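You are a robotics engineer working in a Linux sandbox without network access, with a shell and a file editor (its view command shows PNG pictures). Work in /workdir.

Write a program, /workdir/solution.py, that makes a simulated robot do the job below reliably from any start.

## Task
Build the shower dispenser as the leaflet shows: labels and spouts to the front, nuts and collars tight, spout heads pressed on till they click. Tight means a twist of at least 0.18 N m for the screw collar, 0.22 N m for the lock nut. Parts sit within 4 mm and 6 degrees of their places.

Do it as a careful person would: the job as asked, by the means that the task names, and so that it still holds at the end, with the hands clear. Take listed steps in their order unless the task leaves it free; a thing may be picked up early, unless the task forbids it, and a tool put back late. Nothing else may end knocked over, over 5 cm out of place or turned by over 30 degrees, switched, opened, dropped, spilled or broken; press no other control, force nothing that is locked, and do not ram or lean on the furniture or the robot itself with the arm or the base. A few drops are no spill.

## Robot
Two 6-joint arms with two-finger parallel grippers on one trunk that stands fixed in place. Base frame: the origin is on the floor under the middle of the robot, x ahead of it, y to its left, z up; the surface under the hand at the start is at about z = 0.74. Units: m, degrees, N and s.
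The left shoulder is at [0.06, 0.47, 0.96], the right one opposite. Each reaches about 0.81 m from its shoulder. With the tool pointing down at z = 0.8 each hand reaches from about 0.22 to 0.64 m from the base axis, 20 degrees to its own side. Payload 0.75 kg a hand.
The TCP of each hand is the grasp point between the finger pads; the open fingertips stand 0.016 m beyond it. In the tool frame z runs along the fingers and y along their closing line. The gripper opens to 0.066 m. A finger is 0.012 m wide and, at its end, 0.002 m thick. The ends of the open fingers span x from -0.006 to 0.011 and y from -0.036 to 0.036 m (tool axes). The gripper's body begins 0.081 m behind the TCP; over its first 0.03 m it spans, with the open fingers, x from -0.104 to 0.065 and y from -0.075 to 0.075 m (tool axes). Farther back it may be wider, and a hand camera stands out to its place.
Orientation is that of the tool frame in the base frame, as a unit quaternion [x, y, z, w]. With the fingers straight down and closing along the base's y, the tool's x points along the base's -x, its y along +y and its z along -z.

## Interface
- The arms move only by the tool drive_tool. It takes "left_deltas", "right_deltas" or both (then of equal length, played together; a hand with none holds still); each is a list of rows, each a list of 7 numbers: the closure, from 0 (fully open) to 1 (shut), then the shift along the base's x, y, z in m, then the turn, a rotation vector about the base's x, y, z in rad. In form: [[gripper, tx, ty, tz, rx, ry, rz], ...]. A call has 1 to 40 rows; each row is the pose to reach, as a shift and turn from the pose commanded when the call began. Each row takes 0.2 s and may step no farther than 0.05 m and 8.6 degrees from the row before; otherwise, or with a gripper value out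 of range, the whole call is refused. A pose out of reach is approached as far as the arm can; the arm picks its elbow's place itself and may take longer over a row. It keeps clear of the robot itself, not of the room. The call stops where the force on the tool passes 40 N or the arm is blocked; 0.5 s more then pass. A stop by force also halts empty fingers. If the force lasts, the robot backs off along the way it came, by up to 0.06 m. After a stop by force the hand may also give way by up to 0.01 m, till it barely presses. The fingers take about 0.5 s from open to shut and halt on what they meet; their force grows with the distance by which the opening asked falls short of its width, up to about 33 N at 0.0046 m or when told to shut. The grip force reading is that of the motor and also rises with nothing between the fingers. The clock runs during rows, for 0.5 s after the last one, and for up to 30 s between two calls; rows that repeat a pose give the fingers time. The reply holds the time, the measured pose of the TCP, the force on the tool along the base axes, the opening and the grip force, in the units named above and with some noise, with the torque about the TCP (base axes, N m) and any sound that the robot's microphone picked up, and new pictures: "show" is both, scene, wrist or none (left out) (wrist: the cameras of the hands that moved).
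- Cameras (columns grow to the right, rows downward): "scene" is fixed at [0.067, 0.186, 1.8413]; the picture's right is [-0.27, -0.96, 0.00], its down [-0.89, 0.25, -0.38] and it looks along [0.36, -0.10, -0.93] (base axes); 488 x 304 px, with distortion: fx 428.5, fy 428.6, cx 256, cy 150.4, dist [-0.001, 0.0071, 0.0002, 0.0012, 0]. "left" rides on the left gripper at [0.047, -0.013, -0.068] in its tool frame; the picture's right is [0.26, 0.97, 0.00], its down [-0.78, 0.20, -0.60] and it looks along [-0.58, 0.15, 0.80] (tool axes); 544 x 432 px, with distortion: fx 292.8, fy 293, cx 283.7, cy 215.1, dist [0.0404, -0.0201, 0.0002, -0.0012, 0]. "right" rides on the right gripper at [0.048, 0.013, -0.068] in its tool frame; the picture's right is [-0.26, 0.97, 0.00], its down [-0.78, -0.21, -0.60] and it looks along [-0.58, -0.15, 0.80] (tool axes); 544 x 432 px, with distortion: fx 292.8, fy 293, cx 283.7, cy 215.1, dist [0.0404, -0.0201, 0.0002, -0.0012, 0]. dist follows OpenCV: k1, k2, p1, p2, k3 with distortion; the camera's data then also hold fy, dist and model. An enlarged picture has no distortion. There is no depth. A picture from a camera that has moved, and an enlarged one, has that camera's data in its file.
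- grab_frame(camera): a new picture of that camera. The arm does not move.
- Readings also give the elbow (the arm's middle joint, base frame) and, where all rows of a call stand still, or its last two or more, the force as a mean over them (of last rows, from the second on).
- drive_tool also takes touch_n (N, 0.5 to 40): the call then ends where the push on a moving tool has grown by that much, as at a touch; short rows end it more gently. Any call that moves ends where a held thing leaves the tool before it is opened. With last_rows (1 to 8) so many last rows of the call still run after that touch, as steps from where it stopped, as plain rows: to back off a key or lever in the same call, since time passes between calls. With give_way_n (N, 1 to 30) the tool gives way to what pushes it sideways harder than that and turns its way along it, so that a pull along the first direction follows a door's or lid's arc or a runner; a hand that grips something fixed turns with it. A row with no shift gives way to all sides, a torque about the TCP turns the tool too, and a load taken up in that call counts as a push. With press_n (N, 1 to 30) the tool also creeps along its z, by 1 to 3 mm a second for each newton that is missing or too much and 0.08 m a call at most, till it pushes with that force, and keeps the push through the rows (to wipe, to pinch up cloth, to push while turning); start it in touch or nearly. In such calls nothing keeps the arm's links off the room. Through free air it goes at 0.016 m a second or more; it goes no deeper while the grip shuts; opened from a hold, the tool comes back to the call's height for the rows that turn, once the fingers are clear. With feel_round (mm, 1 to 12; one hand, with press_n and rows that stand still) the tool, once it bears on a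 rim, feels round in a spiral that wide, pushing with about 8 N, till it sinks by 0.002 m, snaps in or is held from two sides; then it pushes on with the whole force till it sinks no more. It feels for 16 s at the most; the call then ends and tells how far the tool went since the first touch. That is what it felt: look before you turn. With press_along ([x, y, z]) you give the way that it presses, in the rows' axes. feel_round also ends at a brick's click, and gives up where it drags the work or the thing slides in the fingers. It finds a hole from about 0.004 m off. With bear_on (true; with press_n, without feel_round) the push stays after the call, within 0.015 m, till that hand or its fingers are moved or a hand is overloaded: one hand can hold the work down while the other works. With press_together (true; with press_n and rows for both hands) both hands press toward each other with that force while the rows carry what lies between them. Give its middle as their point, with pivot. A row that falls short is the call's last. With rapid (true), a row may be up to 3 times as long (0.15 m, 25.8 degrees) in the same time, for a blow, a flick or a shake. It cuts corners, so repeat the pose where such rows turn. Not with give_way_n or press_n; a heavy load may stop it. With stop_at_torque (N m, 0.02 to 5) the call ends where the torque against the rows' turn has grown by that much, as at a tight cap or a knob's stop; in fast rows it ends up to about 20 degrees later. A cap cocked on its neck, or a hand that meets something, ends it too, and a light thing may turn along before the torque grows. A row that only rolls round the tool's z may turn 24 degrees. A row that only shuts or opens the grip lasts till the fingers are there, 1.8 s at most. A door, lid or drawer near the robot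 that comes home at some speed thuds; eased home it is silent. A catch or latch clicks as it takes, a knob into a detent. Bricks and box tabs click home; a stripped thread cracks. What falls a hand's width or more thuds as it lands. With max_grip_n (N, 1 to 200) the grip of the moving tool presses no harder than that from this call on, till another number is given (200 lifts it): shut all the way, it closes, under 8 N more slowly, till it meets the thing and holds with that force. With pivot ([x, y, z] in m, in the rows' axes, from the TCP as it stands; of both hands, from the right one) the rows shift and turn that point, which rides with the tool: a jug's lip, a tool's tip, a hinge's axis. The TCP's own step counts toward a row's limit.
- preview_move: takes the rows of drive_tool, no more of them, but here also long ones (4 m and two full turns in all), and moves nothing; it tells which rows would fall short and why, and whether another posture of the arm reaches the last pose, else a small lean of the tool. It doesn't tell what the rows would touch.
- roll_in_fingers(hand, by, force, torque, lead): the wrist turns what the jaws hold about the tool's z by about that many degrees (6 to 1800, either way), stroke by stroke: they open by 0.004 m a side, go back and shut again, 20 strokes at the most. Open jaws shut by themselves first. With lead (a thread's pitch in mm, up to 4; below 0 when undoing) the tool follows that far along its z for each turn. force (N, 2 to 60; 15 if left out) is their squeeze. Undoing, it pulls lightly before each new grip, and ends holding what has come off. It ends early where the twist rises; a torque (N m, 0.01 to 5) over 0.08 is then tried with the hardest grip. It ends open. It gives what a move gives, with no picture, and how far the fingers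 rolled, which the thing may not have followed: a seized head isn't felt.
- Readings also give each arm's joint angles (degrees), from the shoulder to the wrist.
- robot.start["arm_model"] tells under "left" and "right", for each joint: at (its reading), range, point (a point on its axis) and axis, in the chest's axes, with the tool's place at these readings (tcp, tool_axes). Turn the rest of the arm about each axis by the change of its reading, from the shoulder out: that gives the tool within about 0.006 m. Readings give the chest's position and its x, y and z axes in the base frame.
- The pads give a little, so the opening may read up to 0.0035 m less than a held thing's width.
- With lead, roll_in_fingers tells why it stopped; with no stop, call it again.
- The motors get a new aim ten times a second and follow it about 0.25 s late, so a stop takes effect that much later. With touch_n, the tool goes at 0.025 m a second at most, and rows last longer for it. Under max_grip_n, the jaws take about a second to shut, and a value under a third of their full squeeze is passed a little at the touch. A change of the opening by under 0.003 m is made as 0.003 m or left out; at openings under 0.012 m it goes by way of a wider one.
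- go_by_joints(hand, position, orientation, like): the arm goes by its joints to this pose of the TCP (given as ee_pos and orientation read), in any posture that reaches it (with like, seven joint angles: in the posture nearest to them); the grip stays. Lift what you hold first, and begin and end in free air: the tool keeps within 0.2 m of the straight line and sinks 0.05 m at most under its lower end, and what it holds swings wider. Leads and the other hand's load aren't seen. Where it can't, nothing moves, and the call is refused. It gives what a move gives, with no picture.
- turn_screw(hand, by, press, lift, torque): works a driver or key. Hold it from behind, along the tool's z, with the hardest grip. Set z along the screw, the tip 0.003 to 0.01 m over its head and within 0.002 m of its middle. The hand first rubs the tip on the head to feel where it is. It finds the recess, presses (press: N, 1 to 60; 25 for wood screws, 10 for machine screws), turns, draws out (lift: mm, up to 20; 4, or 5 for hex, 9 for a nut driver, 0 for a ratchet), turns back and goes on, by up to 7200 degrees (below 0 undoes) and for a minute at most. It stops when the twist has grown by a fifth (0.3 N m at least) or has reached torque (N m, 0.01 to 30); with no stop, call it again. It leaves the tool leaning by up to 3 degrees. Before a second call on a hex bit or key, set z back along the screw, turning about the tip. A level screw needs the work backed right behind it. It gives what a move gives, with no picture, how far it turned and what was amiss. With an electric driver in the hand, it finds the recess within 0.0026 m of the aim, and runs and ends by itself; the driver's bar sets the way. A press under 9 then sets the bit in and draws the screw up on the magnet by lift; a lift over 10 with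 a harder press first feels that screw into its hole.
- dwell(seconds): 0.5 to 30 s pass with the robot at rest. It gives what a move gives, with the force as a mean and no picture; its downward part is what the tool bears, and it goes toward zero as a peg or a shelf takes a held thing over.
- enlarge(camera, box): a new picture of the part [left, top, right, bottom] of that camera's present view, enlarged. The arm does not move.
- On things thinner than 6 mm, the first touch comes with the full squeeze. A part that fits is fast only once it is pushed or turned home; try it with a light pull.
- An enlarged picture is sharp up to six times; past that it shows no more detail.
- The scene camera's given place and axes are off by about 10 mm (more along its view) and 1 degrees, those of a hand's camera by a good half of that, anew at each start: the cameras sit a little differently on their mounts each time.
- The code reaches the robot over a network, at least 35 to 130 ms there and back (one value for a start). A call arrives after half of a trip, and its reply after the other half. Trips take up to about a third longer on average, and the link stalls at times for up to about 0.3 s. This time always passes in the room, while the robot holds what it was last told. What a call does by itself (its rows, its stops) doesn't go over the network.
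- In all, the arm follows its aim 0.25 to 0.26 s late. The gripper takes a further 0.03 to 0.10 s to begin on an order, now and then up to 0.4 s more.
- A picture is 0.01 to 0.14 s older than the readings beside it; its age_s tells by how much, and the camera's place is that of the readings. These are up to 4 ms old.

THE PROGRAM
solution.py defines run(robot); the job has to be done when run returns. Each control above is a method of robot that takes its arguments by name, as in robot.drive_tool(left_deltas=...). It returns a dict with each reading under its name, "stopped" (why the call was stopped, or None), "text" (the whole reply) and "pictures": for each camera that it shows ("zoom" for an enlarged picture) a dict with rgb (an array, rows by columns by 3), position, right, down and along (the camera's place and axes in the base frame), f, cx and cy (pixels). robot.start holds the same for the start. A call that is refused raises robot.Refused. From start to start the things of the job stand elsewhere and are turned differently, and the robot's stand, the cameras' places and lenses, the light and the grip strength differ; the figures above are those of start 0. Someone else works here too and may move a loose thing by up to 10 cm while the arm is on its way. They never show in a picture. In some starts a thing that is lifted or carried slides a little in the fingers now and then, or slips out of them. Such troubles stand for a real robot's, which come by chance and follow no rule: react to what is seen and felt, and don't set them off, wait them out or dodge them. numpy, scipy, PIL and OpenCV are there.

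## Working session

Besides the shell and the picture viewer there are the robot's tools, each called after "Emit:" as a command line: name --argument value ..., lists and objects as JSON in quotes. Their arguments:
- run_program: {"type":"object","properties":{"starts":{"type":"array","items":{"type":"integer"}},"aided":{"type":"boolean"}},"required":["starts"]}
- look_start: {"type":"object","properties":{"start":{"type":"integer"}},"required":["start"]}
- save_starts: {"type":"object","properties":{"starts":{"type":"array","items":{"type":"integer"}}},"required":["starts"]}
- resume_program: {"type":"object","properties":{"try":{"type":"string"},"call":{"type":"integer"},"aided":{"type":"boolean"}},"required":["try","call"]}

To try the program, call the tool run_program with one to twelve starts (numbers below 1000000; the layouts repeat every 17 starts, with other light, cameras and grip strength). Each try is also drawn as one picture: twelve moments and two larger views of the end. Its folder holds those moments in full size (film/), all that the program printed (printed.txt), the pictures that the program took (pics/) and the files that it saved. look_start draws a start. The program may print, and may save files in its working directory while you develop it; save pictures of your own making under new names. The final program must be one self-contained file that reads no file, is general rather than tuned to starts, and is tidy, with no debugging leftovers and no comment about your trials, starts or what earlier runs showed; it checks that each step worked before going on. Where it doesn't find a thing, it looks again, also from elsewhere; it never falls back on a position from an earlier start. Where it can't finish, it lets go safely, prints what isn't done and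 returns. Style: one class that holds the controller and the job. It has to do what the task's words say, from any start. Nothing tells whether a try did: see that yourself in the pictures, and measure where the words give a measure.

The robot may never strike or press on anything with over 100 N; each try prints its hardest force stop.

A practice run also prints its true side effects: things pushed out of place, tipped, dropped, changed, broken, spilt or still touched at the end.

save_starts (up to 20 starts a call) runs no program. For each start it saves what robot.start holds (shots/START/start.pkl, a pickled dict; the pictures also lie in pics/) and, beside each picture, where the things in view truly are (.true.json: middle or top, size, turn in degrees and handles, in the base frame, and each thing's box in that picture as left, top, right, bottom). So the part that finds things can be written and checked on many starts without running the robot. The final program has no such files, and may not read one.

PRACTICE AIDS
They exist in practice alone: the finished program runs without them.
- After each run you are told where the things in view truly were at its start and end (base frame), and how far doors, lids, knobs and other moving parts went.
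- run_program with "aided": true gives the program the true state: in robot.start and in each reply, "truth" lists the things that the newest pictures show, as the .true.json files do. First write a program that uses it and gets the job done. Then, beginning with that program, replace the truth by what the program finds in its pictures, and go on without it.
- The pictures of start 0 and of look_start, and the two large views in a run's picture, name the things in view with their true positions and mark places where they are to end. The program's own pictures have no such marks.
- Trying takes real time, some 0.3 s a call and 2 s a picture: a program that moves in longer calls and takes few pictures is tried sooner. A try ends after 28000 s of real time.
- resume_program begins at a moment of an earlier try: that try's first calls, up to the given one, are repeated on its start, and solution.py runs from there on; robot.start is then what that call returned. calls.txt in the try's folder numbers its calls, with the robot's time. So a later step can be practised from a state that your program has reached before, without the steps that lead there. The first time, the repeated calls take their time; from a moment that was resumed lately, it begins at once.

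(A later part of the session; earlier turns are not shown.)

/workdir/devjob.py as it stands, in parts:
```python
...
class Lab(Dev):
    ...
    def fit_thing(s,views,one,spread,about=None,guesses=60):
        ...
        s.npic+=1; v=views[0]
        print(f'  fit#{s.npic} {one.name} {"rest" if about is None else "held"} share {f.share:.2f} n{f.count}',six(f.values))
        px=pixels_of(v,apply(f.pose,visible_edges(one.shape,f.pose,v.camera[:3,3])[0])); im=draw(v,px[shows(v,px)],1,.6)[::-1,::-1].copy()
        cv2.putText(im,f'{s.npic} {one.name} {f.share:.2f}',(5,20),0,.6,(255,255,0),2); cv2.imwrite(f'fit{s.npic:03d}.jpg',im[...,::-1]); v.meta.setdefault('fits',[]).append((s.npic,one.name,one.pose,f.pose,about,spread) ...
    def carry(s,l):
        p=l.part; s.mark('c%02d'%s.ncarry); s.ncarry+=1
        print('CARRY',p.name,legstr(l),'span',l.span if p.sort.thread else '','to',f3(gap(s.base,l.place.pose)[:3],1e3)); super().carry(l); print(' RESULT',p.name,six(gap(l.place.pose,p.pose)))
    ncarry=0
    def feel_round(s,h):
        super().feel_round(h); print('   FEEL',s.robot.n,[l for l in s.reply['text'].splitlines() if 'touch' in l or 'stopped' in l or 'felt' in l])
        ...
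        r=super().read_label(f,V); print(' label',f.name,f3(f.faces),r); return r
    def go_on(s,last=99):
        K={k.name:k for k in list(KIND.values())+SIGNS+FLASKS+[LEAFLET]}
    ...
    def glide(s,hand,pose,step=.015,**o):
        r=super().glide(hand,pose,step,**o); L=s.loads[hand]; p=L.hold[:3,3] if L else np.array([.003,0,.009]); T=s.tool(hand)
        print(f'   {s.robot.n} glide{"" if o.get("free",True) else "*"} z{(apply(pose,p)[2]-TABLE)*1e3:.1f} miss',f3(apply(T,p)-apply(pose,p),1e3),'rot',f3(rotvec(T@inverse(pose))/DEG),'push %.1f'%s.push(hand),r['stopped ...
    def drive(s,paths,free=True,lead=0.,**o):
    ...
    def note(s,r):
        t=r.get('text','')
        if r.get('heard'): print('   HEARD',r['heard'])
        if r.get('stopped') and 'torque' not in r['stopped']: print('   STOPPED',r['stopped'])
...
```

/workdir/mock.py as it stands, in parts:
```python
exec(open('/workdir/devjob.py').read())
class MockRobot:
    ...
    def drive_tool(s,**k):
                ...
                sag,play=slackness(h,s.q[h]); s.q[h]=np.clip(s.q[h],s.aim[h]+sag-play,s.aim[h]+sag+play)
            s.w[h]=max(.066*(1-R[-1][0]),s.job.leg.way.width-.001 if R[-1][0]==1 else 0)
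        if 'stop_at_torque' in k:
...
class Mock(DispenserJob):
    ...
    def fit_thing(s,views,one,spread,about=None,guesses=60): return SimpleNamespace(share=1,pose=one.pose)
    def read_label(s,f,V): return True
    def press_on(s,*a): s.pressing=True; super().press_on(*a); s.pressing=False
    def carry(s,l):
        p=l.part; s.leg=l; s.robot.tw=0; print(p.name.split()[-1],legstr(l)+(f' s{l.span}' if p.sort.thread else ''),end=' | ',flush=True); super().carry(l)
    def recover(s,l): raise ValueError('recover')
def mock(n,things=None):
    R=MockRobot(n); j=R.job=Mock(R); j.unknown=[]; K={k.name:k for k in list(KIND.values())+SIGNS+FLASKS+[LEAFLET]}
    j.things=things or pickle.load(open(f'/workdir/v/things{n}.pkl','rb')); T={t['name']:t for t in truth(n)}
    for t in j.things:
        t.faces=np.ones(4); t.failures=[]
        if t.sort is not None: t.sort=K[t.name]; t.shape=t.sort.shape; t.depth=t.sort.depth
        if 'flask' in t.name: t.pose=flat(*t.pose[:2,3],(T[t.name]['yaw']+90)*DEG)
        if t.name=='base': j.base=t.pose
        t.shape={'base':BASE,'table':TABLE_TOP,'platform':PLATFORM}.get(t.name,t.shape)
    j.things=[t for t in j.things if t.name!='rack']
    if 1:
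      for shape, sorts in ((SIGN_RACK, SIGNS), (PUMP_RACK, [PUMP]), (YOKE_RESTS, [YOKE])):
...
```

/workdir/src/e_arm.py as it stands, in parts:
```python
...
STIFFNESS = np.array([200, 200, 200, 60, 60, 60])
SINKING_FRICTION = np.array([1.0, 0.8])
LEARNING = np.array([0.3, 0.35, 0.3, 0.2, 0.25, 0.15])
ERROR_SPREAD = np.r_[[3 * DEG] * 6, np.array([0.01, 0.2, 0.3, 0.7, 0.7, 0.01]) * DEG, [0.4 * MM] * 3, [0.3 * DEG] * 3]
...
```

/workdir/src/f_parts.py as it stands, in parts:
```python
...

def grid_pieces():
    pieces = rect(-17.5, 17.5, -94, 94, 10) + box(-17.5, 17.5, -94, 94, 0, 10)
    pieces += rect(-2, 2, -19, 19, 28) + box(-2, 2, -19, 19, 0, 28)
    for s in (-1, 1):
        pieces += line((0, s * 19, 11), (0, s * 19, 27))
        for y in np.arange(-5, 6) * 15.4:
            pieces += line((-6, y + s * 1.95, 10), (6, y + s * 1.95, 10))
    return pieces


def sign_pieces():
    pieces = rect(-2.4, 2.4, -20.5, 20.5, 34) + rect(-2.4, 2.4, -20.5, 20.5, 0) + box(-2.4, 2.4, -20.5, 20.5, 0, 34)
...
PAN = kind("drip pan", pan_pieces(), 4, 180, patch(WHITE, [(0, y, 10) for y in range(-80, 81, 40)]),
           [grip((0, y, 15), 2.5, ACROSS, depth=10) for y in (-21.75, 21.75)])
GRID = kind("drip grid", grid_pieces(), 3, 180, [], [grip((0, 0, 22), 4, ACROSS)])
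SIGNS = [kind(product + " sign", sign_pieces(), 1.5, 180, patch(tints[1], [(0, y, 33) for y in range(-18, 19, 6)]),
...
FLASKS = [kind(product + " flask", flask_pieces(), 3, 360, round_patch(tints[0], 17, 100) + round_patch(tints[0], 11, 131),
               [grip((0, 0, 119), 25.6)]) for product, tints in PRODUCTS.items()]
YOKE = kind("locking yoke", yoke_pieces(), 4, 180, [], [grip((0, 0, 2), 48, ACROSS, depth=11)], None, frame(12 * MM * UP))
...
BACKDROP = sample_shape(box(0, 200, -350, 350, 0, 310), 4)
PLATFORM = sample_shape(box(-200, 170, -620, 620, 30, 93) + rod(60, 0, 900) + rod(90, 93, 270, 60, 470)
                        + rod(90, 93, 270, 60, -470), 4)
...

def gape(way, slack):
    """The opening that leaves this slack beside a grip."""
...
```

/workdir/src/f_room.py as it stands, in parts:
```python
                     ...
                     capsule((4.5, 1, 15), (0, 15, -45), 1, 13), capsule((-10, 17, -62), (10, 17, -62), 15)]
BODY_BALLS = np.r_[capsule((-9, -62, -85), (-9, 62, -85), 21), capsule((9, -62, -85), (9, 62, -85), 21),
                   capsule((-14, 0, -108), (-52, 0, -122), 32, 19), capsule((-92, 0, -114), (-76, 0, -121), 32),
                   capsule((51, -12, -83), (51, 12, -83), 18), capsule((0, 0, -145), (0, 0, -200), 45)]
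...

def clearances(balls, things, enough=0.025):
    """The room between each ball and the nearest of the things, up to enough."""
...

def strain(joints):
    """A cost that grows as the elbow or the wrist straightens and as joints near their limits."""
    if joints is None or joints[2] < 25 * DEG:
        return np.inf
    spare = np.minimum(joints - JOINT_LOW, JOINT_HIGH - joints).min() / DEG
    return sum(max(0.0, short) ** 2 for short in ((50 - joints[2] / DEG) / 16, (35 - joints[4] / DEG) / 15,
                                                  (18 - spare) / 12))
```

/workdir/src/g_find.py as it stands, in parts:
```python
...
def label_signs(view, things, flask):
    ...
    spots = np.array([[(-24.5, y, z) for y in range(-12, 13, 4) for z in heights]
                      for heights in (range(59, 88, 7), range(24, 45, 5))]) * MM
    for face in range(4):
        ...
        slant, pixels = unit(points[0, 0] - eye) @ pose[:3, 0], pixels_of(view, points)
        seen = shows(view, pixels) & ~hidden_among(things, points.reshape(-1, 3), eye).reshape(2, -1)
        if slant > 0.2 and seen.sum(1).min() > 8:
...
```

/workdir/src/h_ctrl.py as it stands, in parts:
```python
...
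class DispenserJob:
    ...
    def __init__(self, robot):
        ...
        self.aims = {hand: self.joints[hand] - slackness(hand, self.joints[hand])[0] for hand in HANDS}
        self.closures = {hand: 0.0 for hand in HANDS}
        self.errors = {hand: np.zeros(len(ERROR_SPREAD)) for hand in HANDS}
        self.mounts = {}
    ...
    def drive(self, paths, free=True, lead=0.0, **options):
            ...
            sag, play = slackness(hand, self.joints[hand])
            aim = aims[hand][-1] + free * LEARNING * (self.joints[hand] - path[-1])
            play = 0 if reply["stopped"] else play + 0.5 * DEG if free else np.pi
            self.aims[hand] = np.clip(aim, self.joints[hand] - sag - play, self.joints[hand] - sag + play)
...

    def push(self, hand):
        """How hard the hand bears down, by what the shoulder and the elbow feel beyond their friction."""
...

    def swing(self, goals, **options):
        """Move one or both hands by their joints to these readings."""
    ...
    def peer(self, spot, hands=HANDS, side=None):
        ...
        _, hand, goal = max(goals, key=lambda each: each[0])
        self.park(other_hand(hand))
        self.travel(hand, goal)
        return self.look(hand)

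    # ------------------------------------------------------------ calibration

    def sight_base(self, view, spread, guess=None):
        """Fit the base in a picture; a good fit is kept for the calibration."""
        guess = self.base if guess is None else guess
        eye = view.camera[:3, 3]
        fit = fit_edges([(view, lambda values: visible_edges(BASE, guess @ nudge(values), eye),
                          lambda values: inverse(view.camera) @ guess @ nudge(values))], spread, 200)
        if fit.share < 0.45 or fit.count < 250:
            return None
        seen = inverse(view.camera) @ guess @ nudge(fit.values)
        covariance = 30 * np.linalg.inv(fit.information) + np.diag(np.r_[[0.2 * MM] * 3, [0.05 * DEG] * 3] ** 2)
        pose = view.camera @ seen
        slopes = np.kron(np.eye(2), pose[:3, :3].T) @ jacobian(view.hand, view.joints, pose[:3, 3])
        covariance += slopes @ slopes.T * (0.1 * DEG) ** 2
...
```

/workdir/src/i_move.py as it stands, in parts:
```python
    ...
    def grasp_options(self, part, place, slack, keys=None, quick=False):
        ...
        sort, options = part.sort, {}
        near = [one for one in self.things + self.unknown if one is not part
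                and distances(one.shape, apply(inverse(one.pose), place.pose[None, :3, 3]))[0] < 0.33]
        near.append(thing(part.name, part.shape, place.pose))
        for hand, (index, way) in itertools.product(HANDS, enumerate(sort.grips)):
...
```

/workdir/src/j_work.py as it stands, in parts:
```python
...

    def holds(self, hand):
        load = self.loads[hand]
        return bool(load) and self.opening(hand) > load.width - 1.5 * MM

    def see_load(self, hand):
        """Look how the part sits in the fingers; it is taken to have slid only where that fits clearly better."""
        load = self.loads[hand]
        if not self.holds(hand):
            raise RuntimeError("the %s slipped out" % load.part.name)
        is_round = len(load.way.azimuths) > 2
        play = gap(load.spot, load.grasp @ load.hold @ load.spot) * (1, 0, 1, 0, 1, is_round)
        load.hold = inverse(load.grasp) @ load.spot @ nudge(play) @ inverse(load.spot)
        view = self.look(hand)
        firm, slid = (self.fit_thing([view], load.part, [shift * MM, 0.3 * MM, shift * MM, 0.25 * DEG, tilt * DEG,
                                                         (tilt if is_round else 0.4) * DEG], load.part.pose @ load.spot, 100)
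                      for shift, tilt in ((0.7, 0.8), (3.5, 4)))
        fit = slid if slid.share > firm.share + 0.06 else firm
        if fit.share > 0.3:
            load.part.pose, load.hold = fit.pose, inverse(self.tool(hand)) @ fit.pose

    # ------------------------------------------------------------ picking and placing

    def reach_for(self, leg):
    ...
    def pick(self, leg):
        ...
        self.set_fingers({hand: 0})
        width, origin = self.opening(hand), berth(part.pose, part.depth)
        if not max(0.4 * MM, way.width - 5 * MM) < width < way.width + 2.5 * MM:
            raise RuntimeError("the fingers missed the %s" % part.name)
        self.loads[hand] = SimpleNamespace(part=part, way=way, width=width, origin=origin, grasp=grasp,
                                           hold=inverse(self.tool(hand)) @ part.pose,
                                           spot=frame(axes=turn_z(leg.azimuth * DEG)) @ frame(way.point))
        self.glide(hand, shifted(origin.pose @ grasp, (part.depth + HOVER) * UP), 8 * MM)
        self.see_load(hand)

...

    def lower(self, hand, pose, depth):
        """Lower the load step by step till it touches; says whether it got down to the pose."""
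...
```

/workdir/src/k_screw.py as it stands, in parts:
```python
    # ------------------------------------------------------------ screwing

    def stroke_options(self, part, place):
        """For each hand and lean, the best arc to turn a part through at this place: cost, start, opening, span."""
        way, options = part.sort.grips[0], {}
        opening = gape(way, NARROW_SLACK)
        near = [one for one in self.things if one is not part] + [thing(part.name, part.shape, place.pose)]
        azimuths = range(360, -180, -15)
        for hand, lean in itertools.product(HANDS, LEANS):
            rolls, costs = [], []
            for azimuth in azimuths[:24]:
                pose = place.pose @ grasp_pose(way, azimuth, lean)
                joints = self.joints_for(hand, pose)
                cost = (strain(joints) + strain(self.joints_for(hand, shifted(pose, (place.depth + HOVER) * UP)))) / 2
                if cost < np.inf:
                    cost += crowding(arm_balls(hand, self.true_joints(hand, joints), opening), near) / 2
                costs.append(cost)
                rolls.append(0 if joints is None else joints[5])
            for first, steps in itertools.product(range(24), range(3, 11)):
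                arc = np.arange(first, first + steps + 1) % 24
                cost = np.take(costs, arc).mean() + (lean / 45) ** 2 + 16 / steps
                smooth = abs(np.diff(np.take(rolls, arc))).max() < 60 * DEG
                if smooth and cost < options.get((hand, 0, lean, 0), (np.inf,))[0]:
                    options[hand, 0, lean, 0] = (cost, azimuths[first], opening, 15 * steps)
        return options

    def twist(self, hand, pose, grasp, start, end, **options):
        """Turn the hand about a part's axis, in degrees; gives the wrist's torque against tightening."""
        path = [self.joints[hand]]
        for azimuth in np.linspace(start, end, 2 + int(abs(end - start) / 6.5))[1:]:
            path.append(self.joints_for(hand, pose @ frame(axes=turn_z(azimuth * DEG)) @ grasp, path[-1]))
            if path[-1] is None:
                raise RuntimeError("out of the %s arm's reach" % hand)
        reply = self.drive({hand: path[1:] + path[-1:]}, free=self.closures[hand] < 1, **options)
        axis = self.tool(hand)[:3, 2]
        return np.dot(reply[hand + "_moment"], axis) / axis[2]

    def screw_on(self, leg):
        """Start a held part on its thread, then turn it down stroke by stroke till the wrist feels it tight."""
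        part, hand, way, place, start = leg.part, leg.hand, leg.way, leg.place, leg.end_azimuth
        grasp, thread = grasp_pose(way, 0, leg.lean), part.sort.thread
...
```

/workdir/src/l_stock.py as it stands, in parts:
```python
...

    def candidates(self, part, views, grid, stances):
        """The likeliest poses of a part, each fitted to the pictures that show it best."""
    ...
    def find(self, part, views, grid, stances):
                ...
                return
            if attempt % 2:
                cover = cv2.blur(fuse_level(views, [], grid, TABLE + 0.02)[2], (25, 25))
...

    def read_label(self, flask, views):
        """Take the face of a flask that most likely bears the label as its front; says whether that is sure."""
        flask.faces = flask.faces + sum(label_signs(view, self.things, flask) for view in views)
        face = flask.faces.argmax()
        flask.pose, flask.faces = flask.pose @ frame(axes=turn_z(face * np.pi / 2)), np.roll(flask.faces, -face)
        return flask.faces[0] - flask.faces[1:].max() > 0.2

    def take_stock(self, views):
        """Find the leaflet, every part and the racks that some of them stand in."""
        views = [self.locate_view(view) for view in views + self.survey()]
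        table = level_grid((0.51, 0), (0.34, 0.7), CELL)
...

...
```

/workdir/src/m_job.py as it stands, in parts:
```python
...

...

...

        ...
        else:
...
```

```bash
cd /workdir && grep -B28 "Starting over: out of" runs/032_start102/log.txt | sed -e 's/  */ /g' | cut -c1-130 | tail -32; grep -B14 -A3 "Starting over: out of" runs/032_start105/log.txt | sed -e 's/  */ /g' | cut -c1-130; grep -B12 -A12 "STOPPED" runs/032_start103/log.txt | sed -e 's/  */ /g' | cut -c1-130;  grep -B6 -A6 "Starting over" runs/032_start104/log.txt | sed -e 's/  */ /g' | cut -c1-130
```

```text
 fingers {'right': (35, 0.0354, 0.1)}
 fingers {'right': (0, 0.0259, 14.7)}
 run 150 0.06 0.0246 False
 fingers {'right': (35, 0.0354, 0.1)}
 fingers {'right': (0, 0.0259, 14.6)}
 run 150 0.12 0.0246 False
 fingers {'right': (35, 0.0354, 0.1)}
 fingers {'right': (0, 0.0259, 15.0)}
 run 150 0.1 0.0246 False
 fingers {'right': (35, 0.0354, 0.2)}
 fingers {'right': (0, 0.0259, 14.8)}
 run 150 0.05 0.0246 False
 fingers {'right': (35, 0.0354, 0.2)}
 fingers {'right': (0, 0.0259, 14.9)}
 run 150 0.06 0.0246 False
 fingers {'right': (35, 0.0354, 0.1)}
 fingers {'right': (0, 0.0259, 14.8)}
 run 150 0.09 0.0246 False
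 fingers {'right': (35, 0.0354, 0.1)}
 fingers {'right': (0, 0.0259, 13.9)}
 run 147 -0.2 0.0246 True
 fingers {'right': (35, 0.0354, 0.0)}
 635 glide z128.3 miss [ 0.58 -0.66 -1.41] rot [-0.06 -0.5 0.26] push -0.1 
 636 glide z128.3 miss [0.28 0.08 0.18] rot [ 0. -0.4 0.28] push 1.1 
 fingers {'right': (0, 0.0254, 33.2)}
 tight [ 0. -0.02 -0.1 0.19 0.33 0.3 0.46]
 fingers {'right': (35, 0.0351, 0.0)}
 645 glide z158.0 miss [0.64 1.64 0.36] rot [-0.05 -0.07 0.37] push 0.5 
Starting over: out of the right arm's reach.
 942 glide z139.3 miss [ 1.13 -0.34 1.34] rot [ 0.14 -0.58 -0.06] push -1.3 
 FEEL 943 ['the right tool went since the first touch: [-0.0017, 0.0021, -0.0004]']
 944 glide z182.3 miss [ -9.59 2. -27.19] rot [-1.89 1.65 0.85] push -4.3 
 fit#184 screw collar held share 0.30 n121 [ 0.4 0.11 0.8 -0.05 0.57 0. ]
 fit#185 screw collar held share 0.57 n126 [ 0.85 -0.04 -0.18 0.19 5.19 -2.23]
 946 glide z173.3 miss [-6.93 3.17 -8.89] rot [-0.85 0.51 0.78] push -5.3 
 947 glide z173.3 miss [-5.23 3.16 -6.06] rot [-0.64 0.19 0.63] push -5.3 
 948 glide z173.3 miss [-3.78 2.01 -4.55] rot [-0.55 0.14 0.6 ] push -5.4 
 949 glide z173.3 miss [-1.37 1.13 -0.39] rot [-0.16 -0.31 0.36] push -3.1 
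 950 glide* z162.9 miss [-0.95 0.45 -0.84] rot [-0.35 -0.22 0.14] push 0.1 
 951 glide* z152.1 miss [-1.15 0.17 -0.19] rot [-0.35 -0.16 0.15] push 0.7 
 952 glide* z141.9 miss [-2.11 -0.62 -0.09] rot [-0.35 -0.14 0.17] push 0.4 
 953 glide* z131.8 miss [0.2 0.85 2.8 ] rot [ 0.1 -0.75 0.13] push 1.7 
 954 glide* z127.2 miss [0.78 0.8 3.69] rot [ 0.17 -0.73 0.11] push 2.5 
Starting over: out of the right arm's reach.
 955 glide z142.9 miss [-0.76 -0.79 -5.36] rot [-0.36 -0.16 0.31] push -5.1 
 STOPPED stopped in row 6 (right hand): the force on the tool passed its limit at 40 N (the readings are from after the stop); the
Traceback (most recent call last):
== MARK c02 161 real 419 cpu 67 sim 314
CARRY drip grid r g4 lean0 az90>90 c1.0 span to [-80.1 0. 10. ]
 fit#17 drip grid rest share 0.83 n185 [-0.66 0.24 -0.19 -0.01 -0.03 -0.18]
 fingers {'right': (20, 0.02, 0.1)}
 fit#18 drip grid rest share 0.66 n127 [ 0.3 -0.52 0.4 0.05 -0.05 0.15]
 168 glide z60.5 miss [2.18 0.19 2.35] rot [-0.13 -0.21 -0.32] push 1.2 
 fit#19 drip grid rest share 0.63 n137 [ 0.23 0.35 0.48 0.05 -0.07 -0.02]
 170 glide z32.9 miss [-0.28 0.56 1.33] rot [-0.42 -0.01 0.03] push 1.0 
 fingers {'right': (0, 0.005, 32.9)}
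 172 glide z35.8 miss [-1.05 -2.23 -1.27] rot [-0.86 0.14 -0.03] push -6.3 
 fit#20 drip grid held share 0.60 n54 [-0.21 0.07 -0.01 -0.03 0.03 -0.16]
 fit#21 drip grid held share 0.62 n55 [-0.34 0.07 0.19 -0.02 -0.43 -0.13]
 STOPPED stopped in row 2 (right hand): the held thing left the tool; the commanded pose is now the measured one
Starting over: the right arm was stopped on its way.
 fingers {'right': (14, 0.0141, 0.0)}
 176 glide z89.5 miss [-1.3 -1.21 -3.84] rot [-0.19 0.4 -0.04] push -7.2 
 177 glide z125.6 miss [-1.21 -1.95 -1.76] rot [-0.2 0.05 0.12] push -6.7 
 cand drip grid ['0.19/0.51', '0.15/0.46', '0.00/0.28', '0.00/0.12', '0.00/0.11', '0.00/0.30'] [ 396.79 -113.84 777.23] -1 0
== MARK c03 183 real 458 cpu 71 sim 362
CARRY drip grid r g4 lean10 az90>90 c1.1 span to [-80.1 0. 10. ]
 fit#22 drip grid rest share 0.62 n186 [-3. 3.71 0.01 0. -0.01 0.07]
 fingers {'right': (20, 0.02, 0.1)}
 fit#23 drip grid rest share 0.59 n132 [-4.11 2.74 0.38 0.04 -0. 0.17]
 189 glide z87.2 miss [ 2.26 -1.88 2.83] rot [-0.03 0.1 -0.34] push 0.2 
 fit#24 drip grid rest share 0.46 n146 [-1.53 -0.35 0.02 -0.06 -0.05 -0.07]
CARRY drip pan l g2 lean10 az90>270 c0.8 span to [-80.1 0. 6. ]
 fit#1 drip pan rest share 0.68 n232 [-0.5 0.76 -0.43 -0. -0.04 -0.13]
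 fingers {'left': (18, 0.0186, 0.1)}
 fit#2 drip pan rest share 0.67 n148 [-0.28 1.15 -0.01 -0.02 -0.07 0.19]
 123 glide z43.0 miss [ 0.89 -0.64 -0.15] rot [-0.09 -0.28 -0.14] push 1.4 
 fit#3 drip pan rest share 0.04 n158 [ 0.85 -0.21 -0.05 -0.01 0. -0.07]
Starting over: the drip pan is not where it was.
 fingers {'left': (14, 0.0137, 0.1)}
 126 glide z71.9 miss [-1.07 1.6 -0.62] rot [0.01 0.4 0.12] push -9.0 
 127 glide z110.7 miss [-0.27 0.01 -0.22] rot [-0.26 0.15 0.14] push -8.1 
 cand drip pan ['0.27/0.62', '0.14/0.50', '0.00/0.24'] [278.93 366.4 739.53] -3 0
== MARK c01 131 real 390 cpu 64 sim 269
CARRY drip pan l g2 lean-12 az270>90 c0.8 span to [-80.1 0. 6. ]
```

```bash
cd /workdir && cp -r src src_032 && cat > e1.py <<'E'
from ed import *
P='src/f_parts.py'
cut(P,'def grid_pieces():','def sign_pieces','''def grid_pieces():
    pieces = rect(-17.3, 17.3, -93.8, 93.8, 10.6) + box(-17.3, 17.3, -93.8, 93.8, 0, 10.6) + rounded(2.95, 19.1, 28, 0.8)
    for s in (-1, 1):
        for x in (6.15, 9.9, 13.55):
            pieces += line((s * x, -88, 10.6), (s * x, 88, 10.6))
        for y in np.r_[-5:0, 1:6] * 15.33:
            pieces += line((-4.5, y + s * 1.96, 10.6), (4.5, y + s * 1.96, 10.6))
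    return pieces


''')
sub(P,'''           [grip((0, y, 15), 2.5, ACROSS, depth=10) for y in (-21.75, 21.75)])''',
'''           [grip((0, y, 15), 2.5, ACROSS, depth=10) for y in (-21.75, 21.75)]
           + [grip((0, 0, 14), 46, ACROSS, depth=10, cost=1)])''')
sub(P,'[grip((0, 0, 22), 4, ACROSS)])','[grip((0, 0, 22), 5.9, ACROSS), grip((0, 0, 22), 38.2, ALONG, cost=1.5)])')
sub(P,'[grip((0, 0, 119), 25.6)])','[grip((0, 0, 88), 47.6, ALONG + ACROSS), grip((0, 0, 119), 25.6, cost=3)])')
sub(P,'box(-200, 170, -620, 620, 30, 93)','box(-200, 170, -620, 620, 30, 91)')
P='src/f_room.py'
sub(P,'''BODY_BALLS = np.r_[capsule((-9, -62, -85), (-9, 62, -85), 21), capsule((9, -62, -85), (9, 62, -85), 21),
''','''BODY_BALLS = np.r_[capsule((-10, -65, -83), (-10, 65, -83), 13), capsule((10, -65, -83), (10, 65, -83), 13),
                   capsule((-16, -72, -76), (16, -72, -76), 5), capsule((-16, 72, -76), (16, 72, -76), 5),
''')
cut(P,'def strain(joints):',None,'''def strain(joints):
    """A cost that grows as the elbow or the wrist straightens and as joints near their limits."""
    if joints is None or joints[2] < 25 * DEG or joints[4] < 16 * DEG:
        return np.inf
    spare = np.minimum(joints - JOINT_LOW, JOINT_HIGH - joints).min() / DEG
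    shorts = ((50 - joints[2] / DEG) / 16, (35 - joints[4] / DEG) / 15, (18 - spare) / 12)
    return sum(max(0.0, short) ** 2 for short in shorts) if spare > 3 else np.inf
''')
P='src/g_find.py'
cut(P,'        seen = shows(view, pixels) & ~hidden_among(things, points.reshape',None,'''        clear = shows(view, pixels[0]) & ~hidden_among(things, points[0], eye)
        if slant > 0.2 and min(clear.sum(), shows(view, pixels[1]).sum()) > 8:
            strength = tints_of(view, colours(view, pixels)) @ hue / (hue @ hue)
            upper, lower = np.median(strength[0][clear]), np.percentile(strength[1][shows(view, pixels[1])], 65)
            weight = slant * clear.mean() * np.clip(2 * lower - 0.6, 0, 1)
            signs[face] = weight * np.clip((lower - upper - 0.35) / 0.2, -1, 1)
    return signs
''')
sub(P,'range(24, 45, 5)','range(30, 47, 4)')
P='src/h_ctrl.py'
sub(P,'''        self.closures = {hand: 0.0 for hand in HANDS}
''','''        self.learning = {hand: 1.0 for hand in HANDS}
        self.closures = {hand: 0.0 for hand in HANDS}
''')
sub(P,'''free * LEARNING * (self.joints[hand] - path[-1])
''','''free * self.learning[hand] * (self.joints[hand] - path[-1])
            self.learning[hand] = 1.0 if reply["stopped"] else LEARNING if free else self.learning[hand]
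''')
cut(P,'    def push(self, hand):','    def swing(','')
sub('src/e_arm.py','SINKING_FRICTION = np.array([1.0, 0.8])\n','')
P='src/j_work.py'
cut(P,'    def holds(self, hand):','    # ------------------------------------------------------------ picking','''    def holds(self, hand):
        load = self.loads[hand]
        return bool(load) and self.opening(hand) > least_width(load.way)

    def see_load(self, hand):
        """Look how the part sits in the fingers; it is taken to have slid only where that fits clearly better."""
        load = self.loads[hand]
        if not self.holds(hand):
            raise RuntimeError("the %s slipped out" % load.part.name)
        is_round = len(load.way.azimuths) > 4
        play = gap(load.spot, load.grasp @ load.hold @ load.spot) * (1, 0, 1, 0, 1, is_round)
        load.hold = inverse(load.grasp) @ load.spot @ nudge(play) @ inverse(load.spot)
        view = self.look(hand)
        load.part.pose = self.tool(hand) @ load.hold
        firm, slid = (self.fit_thing([view], load.part, [shift * MM, 0.3 * MM, shift * MM, 0.25 * DEG, tilt * DEG,
                                                         (tilt if is_round else 0.4) * DEG], load.part.pose @ load.spot, 100)
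                      for shift, tilt in ((0.7, 0.8), (3.5, 4)))
        fit = slid if slid.share > firm.share + 0.06 else firm
        if fit.share > 0.3:
            load.part.pose, load.hold = fit.pose, inverse(self.tool(hand)) @ fit.pose

''')
sub('src/f_parts.py','''def gape(way, slack):''','''def least_width(way):
    """The least opening that the fingers read with the part between them."""
    return max(0.4 * MM, way.width - 5 * MM)


def gape(way, slack):''')
sub(P,'max(0.4 * MM, way.width - 5 * MM) < width','least_width(way) < width')
sub(P,'''        self.glide(hand, shifted(origin.pose @ grasp, (part.depth + HOVER) * UP), 8 * MM)
''','''        self.glide(hand, shifted(origin.pose @ grasp, (part.depth + HOVER) * UP), 8 * MM)
''')
cut(P,'    def lower(self, hand, pose, depth):','    def press_on(','''    def lower(self, hand, pose):
        """Lower the load step by step till it is down or held up; gives its height over the pose."""
        part = self.loads[hand].part
        height = aim = (part.pose - pose)[2, 3]
        while height > 1.5 * MM and height - aim < 6.5 * MM:
            aim = min(max(height - 10 * MM, -3 * MM), aim - 2 * MM)
            stopped = self.glide(hand, self.tool_for(hand, pose, aim), 3 * MM, free=False)["stopped"]
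            if stopped or not self.holds(hand):
                raise RuntimeError("the %s was stopped or slipped on its way down" % part.name)
            height = (part.pose - pose)[2, 3]
        return height

    def insert(self, hand, pose, depth):
        """Bring the load from above into its place, trying in a spiral where it sticks; gives where it went in."""
        load, height = self.loads[hand], depth + 3 * MM
        is_long = load.part.shape.high[1] > 0.05
        for tap in itertools.chain(range(12), range(20)):
            if is_long or tap % 6 == 0:
                self.see_load(hand)
            aside = turn_z(2.4 * tap) @ (0.65 * MM * np.sqrt(tap), 0, 0)
            tried = pose @ frame(aside, turn_z(0.3 * DEG * np.sin(tap)))
            above = self.tool_for(hand, tried, height)
            self.glide(hand, above, 6 * MM)
            self.steady(hand, above, load.hold[:3, 3], (1.2 if tap else 0.7) * MM, 3)
            stuck = self.lower(hand, tried)
            if stuck < min(3.5 * MM, 0.6 * depth or 1):
                return tried
            height = stuck + 5 * MM
            self.glide(hand, self.tool_for(hand, tried, height), 6 * MM, free=False)
        raise RuntimeError("the %s does not go into its place" % load.part.name)

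    def let_go(self, hand, way):
        """Open the fingers and draw them back, or else up, as far as the arm reaches."""
        self.loads[hand] = None
        self.set_fingers({hand: gape(way, NARROW_SLACK)})
        for length, step in ((0.03, 8 * MM), (STAND_OFF - 0.03, 0.015)):
            tool = self.tool(hand)
            for back in (-tool[:3, 2], unit(UP - tool[:3, 2]), UP, unit(shoulder_of(hand) - tool[:3, 3])):
                if self.joints_for(hand, shifted(tool, length * back), self.joints[hand]) is not None:
                    self.glide(hand, shifted(tool, length * back), step)
                    break

''')
cut(P,'        self.park(other_hand(hand))\n        if screwed and',None,'''        self.park(other_hand(hand))
        if screwed and is_started(part, place):
            part.pose = frame(part.pose[:3, 3], pose[:3, :3])
            self.reach_for(leg)
        else:
            self.pick(leg)
            self.travel(hand, self.tool_for(hand, pose, place.depth + HOVER))
            self.sounds.clear()
            entered = self.insert(hand, shifted(pose, place.rise * UP), place.depth - place.rise)
            pose = frame((pose[:3, 3] + entered[:3, 3] - place.rise * UP) / 2, pose[:3, :3])
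        if screwed:
            self.screw_on(leg, frame(pose[:3, 3], place.pose[:3, :3]))
        elif place.rise:
            self.press_on(hand, pose)
        self.let_go(hand, leg.way)
        part.pose, part.depth = pose, place.depth
        self.see_resting(self.look(hand), part, 2 * MM, 1.5 * MM)
''')
open('src/k_screw.py','w').write('''    # ------------------------------------------------------------ screwing

    def stroke_options(self, part, place):
        """For each hand and lean, the best arc to turn a part through at this place: cost, start, opening, span."""
        way, options, step, count = part.sort.grips[0], {}, 7.5, 48
        opening = gape(way, NARROW_SLACK)
        others = [one for one in self.things if one is not part and is_near(one, place.pose)]
        for hand, lean in itertools.product(HANDS, LEANS):
            rolls, costs = [], []
            for index in range(count):
                pose = place.pose @ grasp_pose(way, -step * index, lean)
                joints = self.joints_for(hand, pose)
                cost = (strain(joints) + strain(self.joints_for(hand, shifted(pose, (place.depth + HOVER) * UP)))) / 2
                if cost < np.inf:
                    balls = arm_balls(hand, self.true_joints(hand, joints), opening)
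                    cost += (crowding(balls + (0, 0, 0, 3 * MM), others)
                             + crowding(balls, [thing(part.name, part.shape, place.pose)])) / 2
                costs.append(cost)
                rolls.append(0 if joints is None else joints[5])
            for first, steps in itertools.product(range(count), range(4, 21, 2)):
                arc = np.arange(first, first + steps + 1) % count
                cost = np.take(costs, arc).mean() + (lean / 45) ** 2 + 240 / (step * steps)
                smooth = abs(np.diff(np.take(rolls, arc))).max() < 30 * DEG
                if smooth and cost < options.get((hand, 0, lean, 0), (np.inf,))[0]:
                    options[hand, 0, lean, 0] = (cost, 360 - step * first, opening, step * steps)
        return options

    def twist(self, hand, pose, grasp, start, end, **options):
        """Turn the hand about a part's axis, in degrees, as far as it reaches; gives the azimuth that it got to."""
        path = [self.joints[hand]]
        for azimuth in np.linspace(start, end, 2 + int(abs(end - start) / 6.5))[1:]:
            joints = self.joints_for(hand, pose @ frame(axes=turn_z(azimuth * DEG)) @ grasp, path[-1])
            path += [] if joints is None else [joints]
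        stopped = self.drive({hand: path[1:] + path[-1:]}, free=self.closures[hand] < 1, **options)["stopped"]
        if stopped and "torque" not in stopped:
            raise RuntimeError("the %s hand was stopped in a turn" % hand)
        middle = (start + end) / 2
        return middle + wrap(yaw_of(inverse(pose) @ self.tool(hand) @ inverse(grasp)) / DEG - middle, 360)

    def torque(self, hand):
        """The wrist's torque against tightening."""
        axis = self.tool(hand)[:3, 2]
        return np.dot(self.reply[hand + "_moment"], axis) / axis[2]

    def screw_on(self, leg, seat):
        """Start a held part on its thread, then turn it down stroke by stroke till the wrist feels it tight."""
        part, hand, way, rise, start = leg.part, leg.hand, leg.way, leg.place.rise, leg.end_azimuth
        grasp, thread = grasp_pose(way, 0, leg.lean), part.sort.thread
        azimuth, height = start, (part.pose - seat)[2, 3]
        if self.loads[hand]:
            held = frame(axes=turn_z(-leg.azimuth * DEG)) @ inverse(self.loads[hand].hold)
            self.loads[hand], height = None, rise
            azimuth = self.twist(hand, shifted(seat, (rise - 3 * MM) * UP), held, start, start - leg.span)
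        idle, best, seated, turned = [], 0.0, False, 0.0
        while turned < 1.6 * thread.turns + 2:
            turned += max(start - azimuth, 20) / 360
            part.pose = pose = shifted(seat, max(0.0, height - rise * turned / thread.turns) * UP)
            self.set_fingers({hand: gape(way, NARROW_SLACK)}, max_grip_n=200)
            self.twist(hand, pose, grasp, azimuth, start)
            self.steady(hand, pose @ grasp_pose(way, start, leg.lean), way.pads, (1.2 if seated else 2) * MM, 3)
            self.set_fingers({hand: 0}, max_grip_n=200 if seated else 16)
            if self.opening(hand) < least_width(way):
                raise RuntimeError("the fingers missed the %s" % part.name)
            if seated:
                twists = [0.0]
                for aim in start - np.arange(4, min(leg.span, 60) + 1, 4):
                    azimuth = self.twist(hand, pose, grasp, aim + 4, aim)
                    twists.append(self.torque(hand) - np.median(idle or [0.2]))
                    if twists[-1] > thread.aim and twists[-2] > thread.enough or self.opening(hand) < least_width(way):
                        break
                held_twist = np.minimum(twists[1:], twists[:-1]).max()
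                if held_twist > thread.enough and (max(twists) > thread.aim or best > thread.enough):
                    return
                best, seated = held_twist, max(twists) > 0.12
            else:
                azimuth = self.twist(hand, pose, grasp, start, start - leg.span, stop_at_torque=0.12)
                seated = bool(self.reply["stopped"])
                idle += [] if seated else [self.torque(hand)]
        raise RuntimeError("the %s does not come tight" % part.name)
''')
sub('src/f_room.py','def clearances(','''def is_near(one, pose):
    """Whether a thing is near enough to a pose to be in the way of a hand there."""
    return distances(one.shape, apply(inverse(one.pose), pose[None, :3, 3]))[0] < 0.33


def clearances(''')
sub('src/i_move.py','''        near = [one for one in self.things + self.unknown if one is not part
                and distances(one.shape, apply(inverse(one.pose), place.pose[None, :3, 3]))[0] < 0.33]
''','''        near = [one for one in self.things + self.unknown if one is not part and is_near(one, place.pose)]
''')
P='src/l_stock.py'
cut(P,'    def candidates(','            if attempt % 2:','''    def candidates(self, part, views, grid, stances, places):
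        """The likeliest poses of a part, on the table or in one of some places, each fitted to its best pictures."""
        others, fits = [one for one in self.things if one is not part], []
        guesses = [(score, pose, berth(pose @ inverse(stance), part.sort.depth * (stance is part.sort.stance)))
                   for stance in stances for score, pose in likely_poses(views, others, grid, part.sort, stance, 3)]
        guesses += [(0.25, shifted(place.pose, place.rise / 2 * UP), place) for place in places]
        turns = 1 * MM / part.shape.high[1] if part.sort.period > 60 else 1e-4
        for score, part.pose, place in guesses:
            spread = [2 * MM, 2 * MM + 0.05 * part.shape.high[1], 0.7 * MM + place.rise / 2, 0.1 * DEG, 0.1 * DEG, turns]
            fit = self.fit_thing(best_views(views, others, part, 4), part, spread, place.pose)
            fit.worth, fit.depth = score * fit.share * (fit.share > 0.36), place.depth
            fits.append(fit)
        return sorted(fits, key=lambda fit: -fit.worth)

    def find(self, part, views, grid, stances, places=()):
        """Find a part on a piece of the table; in doubt, look at the likely places and at those least seen."""
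        for attempt in range(9):
            fits = self.candidates(part, views, grid, stances, places)
            if fits[0].worth > 0.13 - 0.01 * attempt:
                part.pose, part.depth = fits[0].pose, fits[0].depth
                return
''')
cut(P,'    def read_label(','    def take_stock(','''    def read_label(self, flask, views):
        """Take the face of a flask that most likely bears the label as its front; look at it till that is sure."""
        for _ in range(4):
            side = unit(0.7 * UP - flask.pose[:3, 0])
            views = views or [self.peer(apply(flask.pose, 0.06 * UP), side=side)]
            flask.faces = flask.faces + sum(label_signs(view, self.things, flask) for view in views)
            face, views = flask.faces.argmax(), []
            flask.pose, flask.faces = flask.pose @ frame(axes=turn_z(face * np.pi / 2)), np.roll(flask.faces, -face)
            if flask.faces[0] - flask.faces[1:].max() > 0.2:
                return

''')
sub(P,'''            part.depth = sort.depth
''','')
sub(P,'''            if not self.read_label(flask, views):
                self.read_label(flask, [self.peer(apply(flask.pose, 0.06 * UP), side=-flask.pose[:3, 0])])
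''','''            self.read_label(flask, views)
''')
P='src/m_job.py'
cut(P,'    def do_step(',None,'''    def do_step(self, step):
        """Fill a step's seats, and start over with a part where something does not work out."""
        part = None
        for _ in range(8 + 6 * len(step)):
            leg = self.next_leg(step, part)
            part, origin = leg.part, berth(leg.part.pose, leg.part.depth)
            seated = leg.final and any(seat is leg.place for _, seat in step)
            try:
                self.carry(leg)
                if seated and part.name.endswith("flask"):
                    part.faces = np.clip(part.faces, -0.2, 0.1)
                    self.read_label(part, [])
                part.home = leg.place.filled = seated and self.sits(part, leg.place)
            except RuntimeError as trouble:
                print("Starting over: %s." % trouble)
                part.failures.append((leg.hand, leg.lean))
                self.free_hand(leg.hand, leg.way, [origin, leg.place])
                self.find_again(part, [origin, leg.place])
            if all(seat.filled for _, seat in step):
                return
        raise RuntimeError("the %s could not be fitted" % part.name)

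    def free_hand(self, hand, way, places):
        """Draw the load out of any of these places and set it down in the first one, or else on the table."""
        load = self.loads[hand]
        for rest in places[:1] + self.table_rests(load.part)[:30] if self.holds(hand) else []:
            try:
                for place in places + [rest]:
                    miss = (load.part.pose - place.pose)[:3, 3]
                    if norm(miss[:2]) < 0.02 and miss[2] < place.depth + HOVER / 2:
                        self.glide(hand, shifted(self.tool(hand), (place.depth + HOVER - miss[2]) * UP), 8 * MM)
                self.travel(hand, self.tool_for(hand, rest.pose, rest.depth + HOVER))
                self.insert(hand, rest.pose, rest.depth)
                break
            except RuntimeError:
                if not self.holds(hand):
                    break
        self.let_go(hand, way)

    def find_again(self, part, places):
        """Look for a part about where it last was: in one of these places or on the table."""
        last = flat(*part.pose[:2, 3], yaw_of(part.pose), part.pose[2, 3])
        places = [berth(frame(place.pose[:3, 3], last[:3, :3]), place.depth, place.rise)
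                  for place in places if norm((place.pose - last)[:2, 3]) < 0.03]
        self.things = [one for one in self.things if one is not part]
        self.unknown = [thing("anything near", NEAR_LOAD, flat(*last[:2, 3]))]
        spot = places[0].pose[:3, 3] if places else np.r_[last[:2, 3], TABLE]
        views = [self.peer(spot + shift, side=unit(UP + 6 * np.array(shift))) for shift in ((-0.05, 0, 0), (0, 0.04, 0))]
        stances = [np.eye(4), part.sort.stance] if part.sort.depth else [np.eye(4)]
        self.find(part, views, level_grid(last[:2, 3], (0.16, 0.16), CELL), stances, places)
        self.things.append(part)
        self.unknown = []
        if part.name.endswith("flask"):
            part.faces = np.zeros(4)
            self.read_label(part, views)

    def build(self):
        self.take_stock(self.get_ready())
        self.steps = self.leaflet_steps()
        for step in self.steps:
            self.do_step(step)
        for hand in HANDS:
            self.park(hand)
''')
sub('src/j_work.py','''        width, origin = self.opening(hand), berth(part.pose, part.depth)
''','''        width, origin = self.opening(hand), part.pose
''')
sub('src/j_work.py','width=width, origin=origin, grasp=grasp,','width=width, grasp=grasp,')
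sub('src/j_work.py','shifted(origin.pose @ grasp,','shifted(origin @ grasp,')
P='devjob.py'
cut(P,'    def feel_round(s,h):','    def go_on(','''    def read_label(s,f,V):
        n=s.robot.n; r=super().read_label(f,V); print(' label',f.name,f3(f.faces),'calls',s.robot.n-n,'yaw',round(yaw_of(f.pose)/DEG)); return r
    def lower(s,h,pose):
        r=super().lower(h,pose); s.ntap+=1; L=s.loads[h]; print(f'  TAP {s.ntap} stuck {r*1e3:.1f} at',six(gap(s.place.pose,L.part.pose))[[0,1,3,4,5]],s.tr(L.part)); return r
    def insert(s,*a):
        s.ntap=0; r=super().insert(*a); print(' INSERTED',s.loads[a[0]].part.name,'taps',s.ntap); return r
    def tr(s,p):
        T=[t for t in getattr(s,'truth',None) or [] if t['name']==p.name]
        if not T: return ''
        c=apply(p.pose,(p.shape.low+p.shape.high)/2); t=min(T,key=lambda t:norm(t['centre']-c))
        return 'true-est %s yaw %d tilt %s'%(f3(t['centre']-c,1e3).round(1),wrap(t['yaw']+90-yaw_of(p.pose)/DEG,p.sort.period),t.get('tilt',0))
    def twist(s,h,pose,grasp,a,b,**o):
        r=super().twist(h,pose,grasp,a,b,**o)
        if s.closures[h]==1: print(f'   tw {a-r:.0f}/{a-b:.0f} M{s.torque(h):.2f} w{s.opening(h)*1e3:.1f} z{((s.tool(h)@inverse(grasp))[2,3]-pose[2,3])*1e3:.1f}','STOP' if s.reply['stopped'] else '')
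        return r
''')
sub(P,"super().carry(l); print(' RESULT',p.name,six(gap(l.place.pose,p.pose)))","s.place=l.place; super().carry(l); print(' RESULT',p.name,six(gap(l.place.pose,p.pose)),s.tr(p))")
sub(P,"'push %.1f'%s.push(hand),","'Fz %.1f'%r[hand+'_ft_force'][2],")
sub(P,"        t=r.get('text','')\n","        if 'truth' in r: s.truth=r['truth']\n")
sub(P,"six(f.values))\n","six(f.values),s.tr(SimpleNamespace(name=one.name,pose=f.pose,shape=one.shape,sort=one.sort)))\n")
sub('mock.py',"def recover(s,l): raise ValueError('recover')","def free_hand(s,*a): raise ValueError('recover')")
sub('mock.py',"s.job.leg.way.width-.001","s.job.leg.way.width-.001")
E
python3 e1.py && python3 - <<'E'
exec(open('/workdir/devjob.py').read())
import glob
for f in glob.glob('runs/*/x.pkl'):
    D=pickle.load(open(f,'rb'))
    for c in D.get('rec') or []:
        if 'truth' in c[3] and c[3]['truth']: print(f,c[1],c[3]['truth'][:2]); break
    else: continue
    break
E
time python3 mock.py "[18,24,29]"
```

```text
start 18
pan l g2 lean40 az90>270 c3.2 | grid l g6 lean40 az270>270 c4.3 | sign l g41 lean-40 az180>180 c10.4 | sign r g5 lean10 az90>270 c1.4 | sign l g41 lean-40 az180>180 c10.7 | sign r g5 lean10 az90>90 c1.4 | Traceback (most recent call last):
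  File "/workdir/mock.py", line 60, in <module>
    for st in j.leaflet_steps(): j.do_step(st)
                                 ~~~~~~~~~^^^^
  File "SRC", line 1825, in do_step
    leg = self.next_leg(step, part)
  File "SRC", line 1818, in next_leg
    raise RuntimeError("no grasp is found")
RuntimeError: no grasp is found


 cpu 15 sim 185 calls 117 pics 32

start 24
pan l g2 lean-12 az270>90 c0.9 | grid l g6 lean-12 az270>90 c1.6 | sign l g5 lean-40 az90>90 c3.9 | sign l g5 lean20 az90>270 c2.0 | sign l g5 lean10 az90>270 c1.3 | flask l g48 lean10 az90>90 c9.4 | flask r g48 lean40 az90>90 c3.7 | flask l g48 lean40 az0>0 c4.0 | flask l g48 lean-12 az90>90 c1.7 | yoke r g48 lean20 az90>90 c2.1 | nut r g27 lean0 az60>345 c9.7 s0.0434 | nut l g27 lean20 az15>22.5 c4.2 s150.0 | nut r g27 lean0 az45>75.0 c3.6 s150.0 | insert r g14 lean40 az330>45 c2.6 | insert r g14 lean30 az330>45 c1.8 | insert r g14 lean20 az15>30 c1.3 | collar r g34 lean30 az60>120 c11.6 s0.05 | collar l g34 lean20 az180>22.5 c4.7 s135.0 | collar r g34 lean20 az255>82.5 c6.4 s75.0 | collar r g34 lean20 az90>120.0 c4.5 s150.0 | head r g27 lean40 az15>15 c3.0 | head r g27 lean20 az30>30 c2.5 | head r g27 lean30 az330>330 c2.3 | 
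 cpu 175 sim 1041 calls 592 pics 118

start 29
pan l g2 lean-12 az90>90 c0.8 | grid l g6 lean-12 az270>90 c1.5 | sign l g5 lean-40 az90>90 c3.9 | sign l g5 lean20 az270>270 c2.0 | sign l g5 lean0 az270>90 c1.4 | flask l g26 lean40 az330>330 c9.4 | flask l g48 lean30 az0>0 c3.0 | flask l g48 lean-12 az180>180 c1.8 | yoke l g48 lean30 az270>270 c3.1 | nut r g27 lean-12 az120>315 c9.3 s0.0434 | nut l g27 lean0 az60>120.0 c3.7 s150.0 | nut r g27 lean20 az315>97.5 c4.7 s120.0 | insert r g14 lean70 az45>30 c7.2 | insert r g14 lean50 az60>30 c3.7 | insert r g14 lean30 az45>45 c2.4 | collar r g34 lean-12 az45>270 c10.5 s0.05 | collar l g34 lean20 az135>22.5 c4.9 s120.0 | collar r g34 lean-12 az120>150 c15.2 s0.05 | collar l g34 lean40 az105>7.5 c9.6 s45.0 | collar r g34 lean30 az30>82.5 c7.6 s75.0 | head r g27 lean0 az0>0 c6.6 | head l g27 lean20 az345>345 c1.3 | head r g27 lean-40 az210>210 c3.2 | head r g27 lean-40 az180>180 c3.2 | 
 cpu 196 sim 1016 calls 608 pics 123Traceback (most recent call last):
  File "<stdin>", line 4, in <module>
EOFError: Ran out of input

real	6m26.573s
user	6m22.026s
sys	0m0.113s
```

```bash
cd /workdir && cat > t52.py <<'E'
exec(open('/workdir/t40.py').read().split("if __name__=='__main__':\n  for ck")[0])
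j=mock(18)
print(f3(j.base[:2,3]),yaw_of(j.base)/DEG)
print([(t.name,f3(t.pose[:2,3]).tolist(),round(yaw_of(t.pose)/DEG)) for t in j.things])
S=j.leaflet_steps()
try:
    for st in S[:3]: j.do_step(st)
except Exception as e: print(e)
p=j.parts(SIGNS[0])[0]; why(j,p,p); print('seat'); why(j,p,S[2][2][1])
E
python3 t52.py
```

```text
[ 0.48 -0.12] -0.3680282569380773
[('table', [0.0, 0.0], 0), ('platform', [0.0, 0.0], 0), ('base', [0.48, -0.12], 0), ('leaflet', [0.64, -0.09], 2), ('shampoo flask', [0.36, 0.07], 177), ('conditioner flask', [0.54, 0.09], -19), ('body wash flask', [0.56, -0.11], 161), ('pump insert', [0.55, -0.37], -8), ('pump insert', [0.56, -0.49], -7), ('pump insert', [0.56, -0.43], -8), ('locking yoke', [0.29, -0.12], 1), ('drip pan', [0.35, 0.32], -9), ('drip grid', [0.26, 0.23], -8), ('shampoo sign', [0.44, 0.12], 0), ('conditioner sign', [0.44, 0.26], -1), ('body wash sign', [0.44, 0.19], -1), ('spout head', [0.34, -0.35], -18), ('spout head', [0.3, -0.42], 151), ('spout head', [0.4, -0.52], 1), ('lock nut', [0.24, -0.35], -8), ('lock nut', [0.24, -0.48], -7), ('screw collar', [0.45, -0.47], 6), ('screw collar', [0.57, -0.27], -8), ('screw collar', [0.43, -0.36], 6), ('rack', [0.44, 0.19], 180), ('rack', [0.56, -0.43], -176), ('rack', [0.29, -0.12], 1)]
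pan l g2 lean40 az90>270 c3.2 | grid l g6 lean40 az270>270 c4.3 | sign l g41 lean-40 az180>180 c10.4 | sign r g5 lean10 az90>270 c1.4 | sign l g41 lean-40 az180>180 c10.7 | sign r g5 lean10 az90>90 c1.4 | no grasp is found
l 5 90 -40:OK -25:OK -12:OK 0:OK 10:OK 20:flask-4 30:flask-11 40:far 50:far 60:far 70:far
l 5 270 -40:far -25:flask-10 -12:flask0 0:OK 10:OK 20:OK 30:OK 40:OK 50:OK 60:OK 70:rack-15
l 41 0 -40:far -25:flask-12 -12:flask-6 0:flask-6 10:OK 20:flask0 30:flask-3 40:flask-10 50:flask-20 60:flask-22 70:flask-27
l 41 180 -40:flask-14 -25:flask-1 -12:OK 0:OK 10:OK 20:flask-9 30:lim2 40:far 50:far 60:far 70:far
r 5 90 -40:far -25:far -12:far 0:far 10:far 20:far 30:far 40:lim2 50:flask-10 60:flask-7 70:flask-8
r 5 270 -40:lim2 -25:far -12:far 0:far 10:far 20:far 30:far 40:far 50:far 60:far 70:far
r 41 0 -40:far -25:far -12:far 0:far 10:far 20:far 30:far 40:far 50:far 60:far 70:far
r 41 180 -40:far -25:far -12:far 0:far 10:far 20:far 30:far 40:far 50:far 60:far 70:far
seat
l 5 90 -40:base-1 -25:base-4 -12:far 0:far 10:far 20:far 30:far 40:far 50:far 60:far 70:far
l 5 270 -40:far -25:far -12:far 0:far 10:far 20:OK 30:base-5 40:base-10 50:base-3 60:base-3 70:flask-9
l 41 0 -40:far -25:far -12:far 0:far 10:far 20:far 30:OK 40:OK 50:OK 60:OK 70:lim2
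l 41 180 -40:OK -25:OK -12:far 0:far 10:far 20:far 30:far 40:far 50:far 60:far 70:far
r 5 90 -40:far -25:far -12:lim2 0:OK 10:OK 20:OK 30:OK 40:OK 50:sign0 60:sign-5 70:sign-5
r 5 270 -40:sign-6 -25:OK -12:OK 0:OK 10:far 20:far 30:far 40:far 50:far 60:far 70:far
r 41 0 -40:far -25:far -12:lim2 0:OK 10:OK 20:OK 30:OK 40:OK 50:OK 60:OK 70:OK
r 41 180 -40:OK -25:OK -12:OK 0:OK 10:far 20:far 30:far 40:far 50:far 60:far 70:far
```

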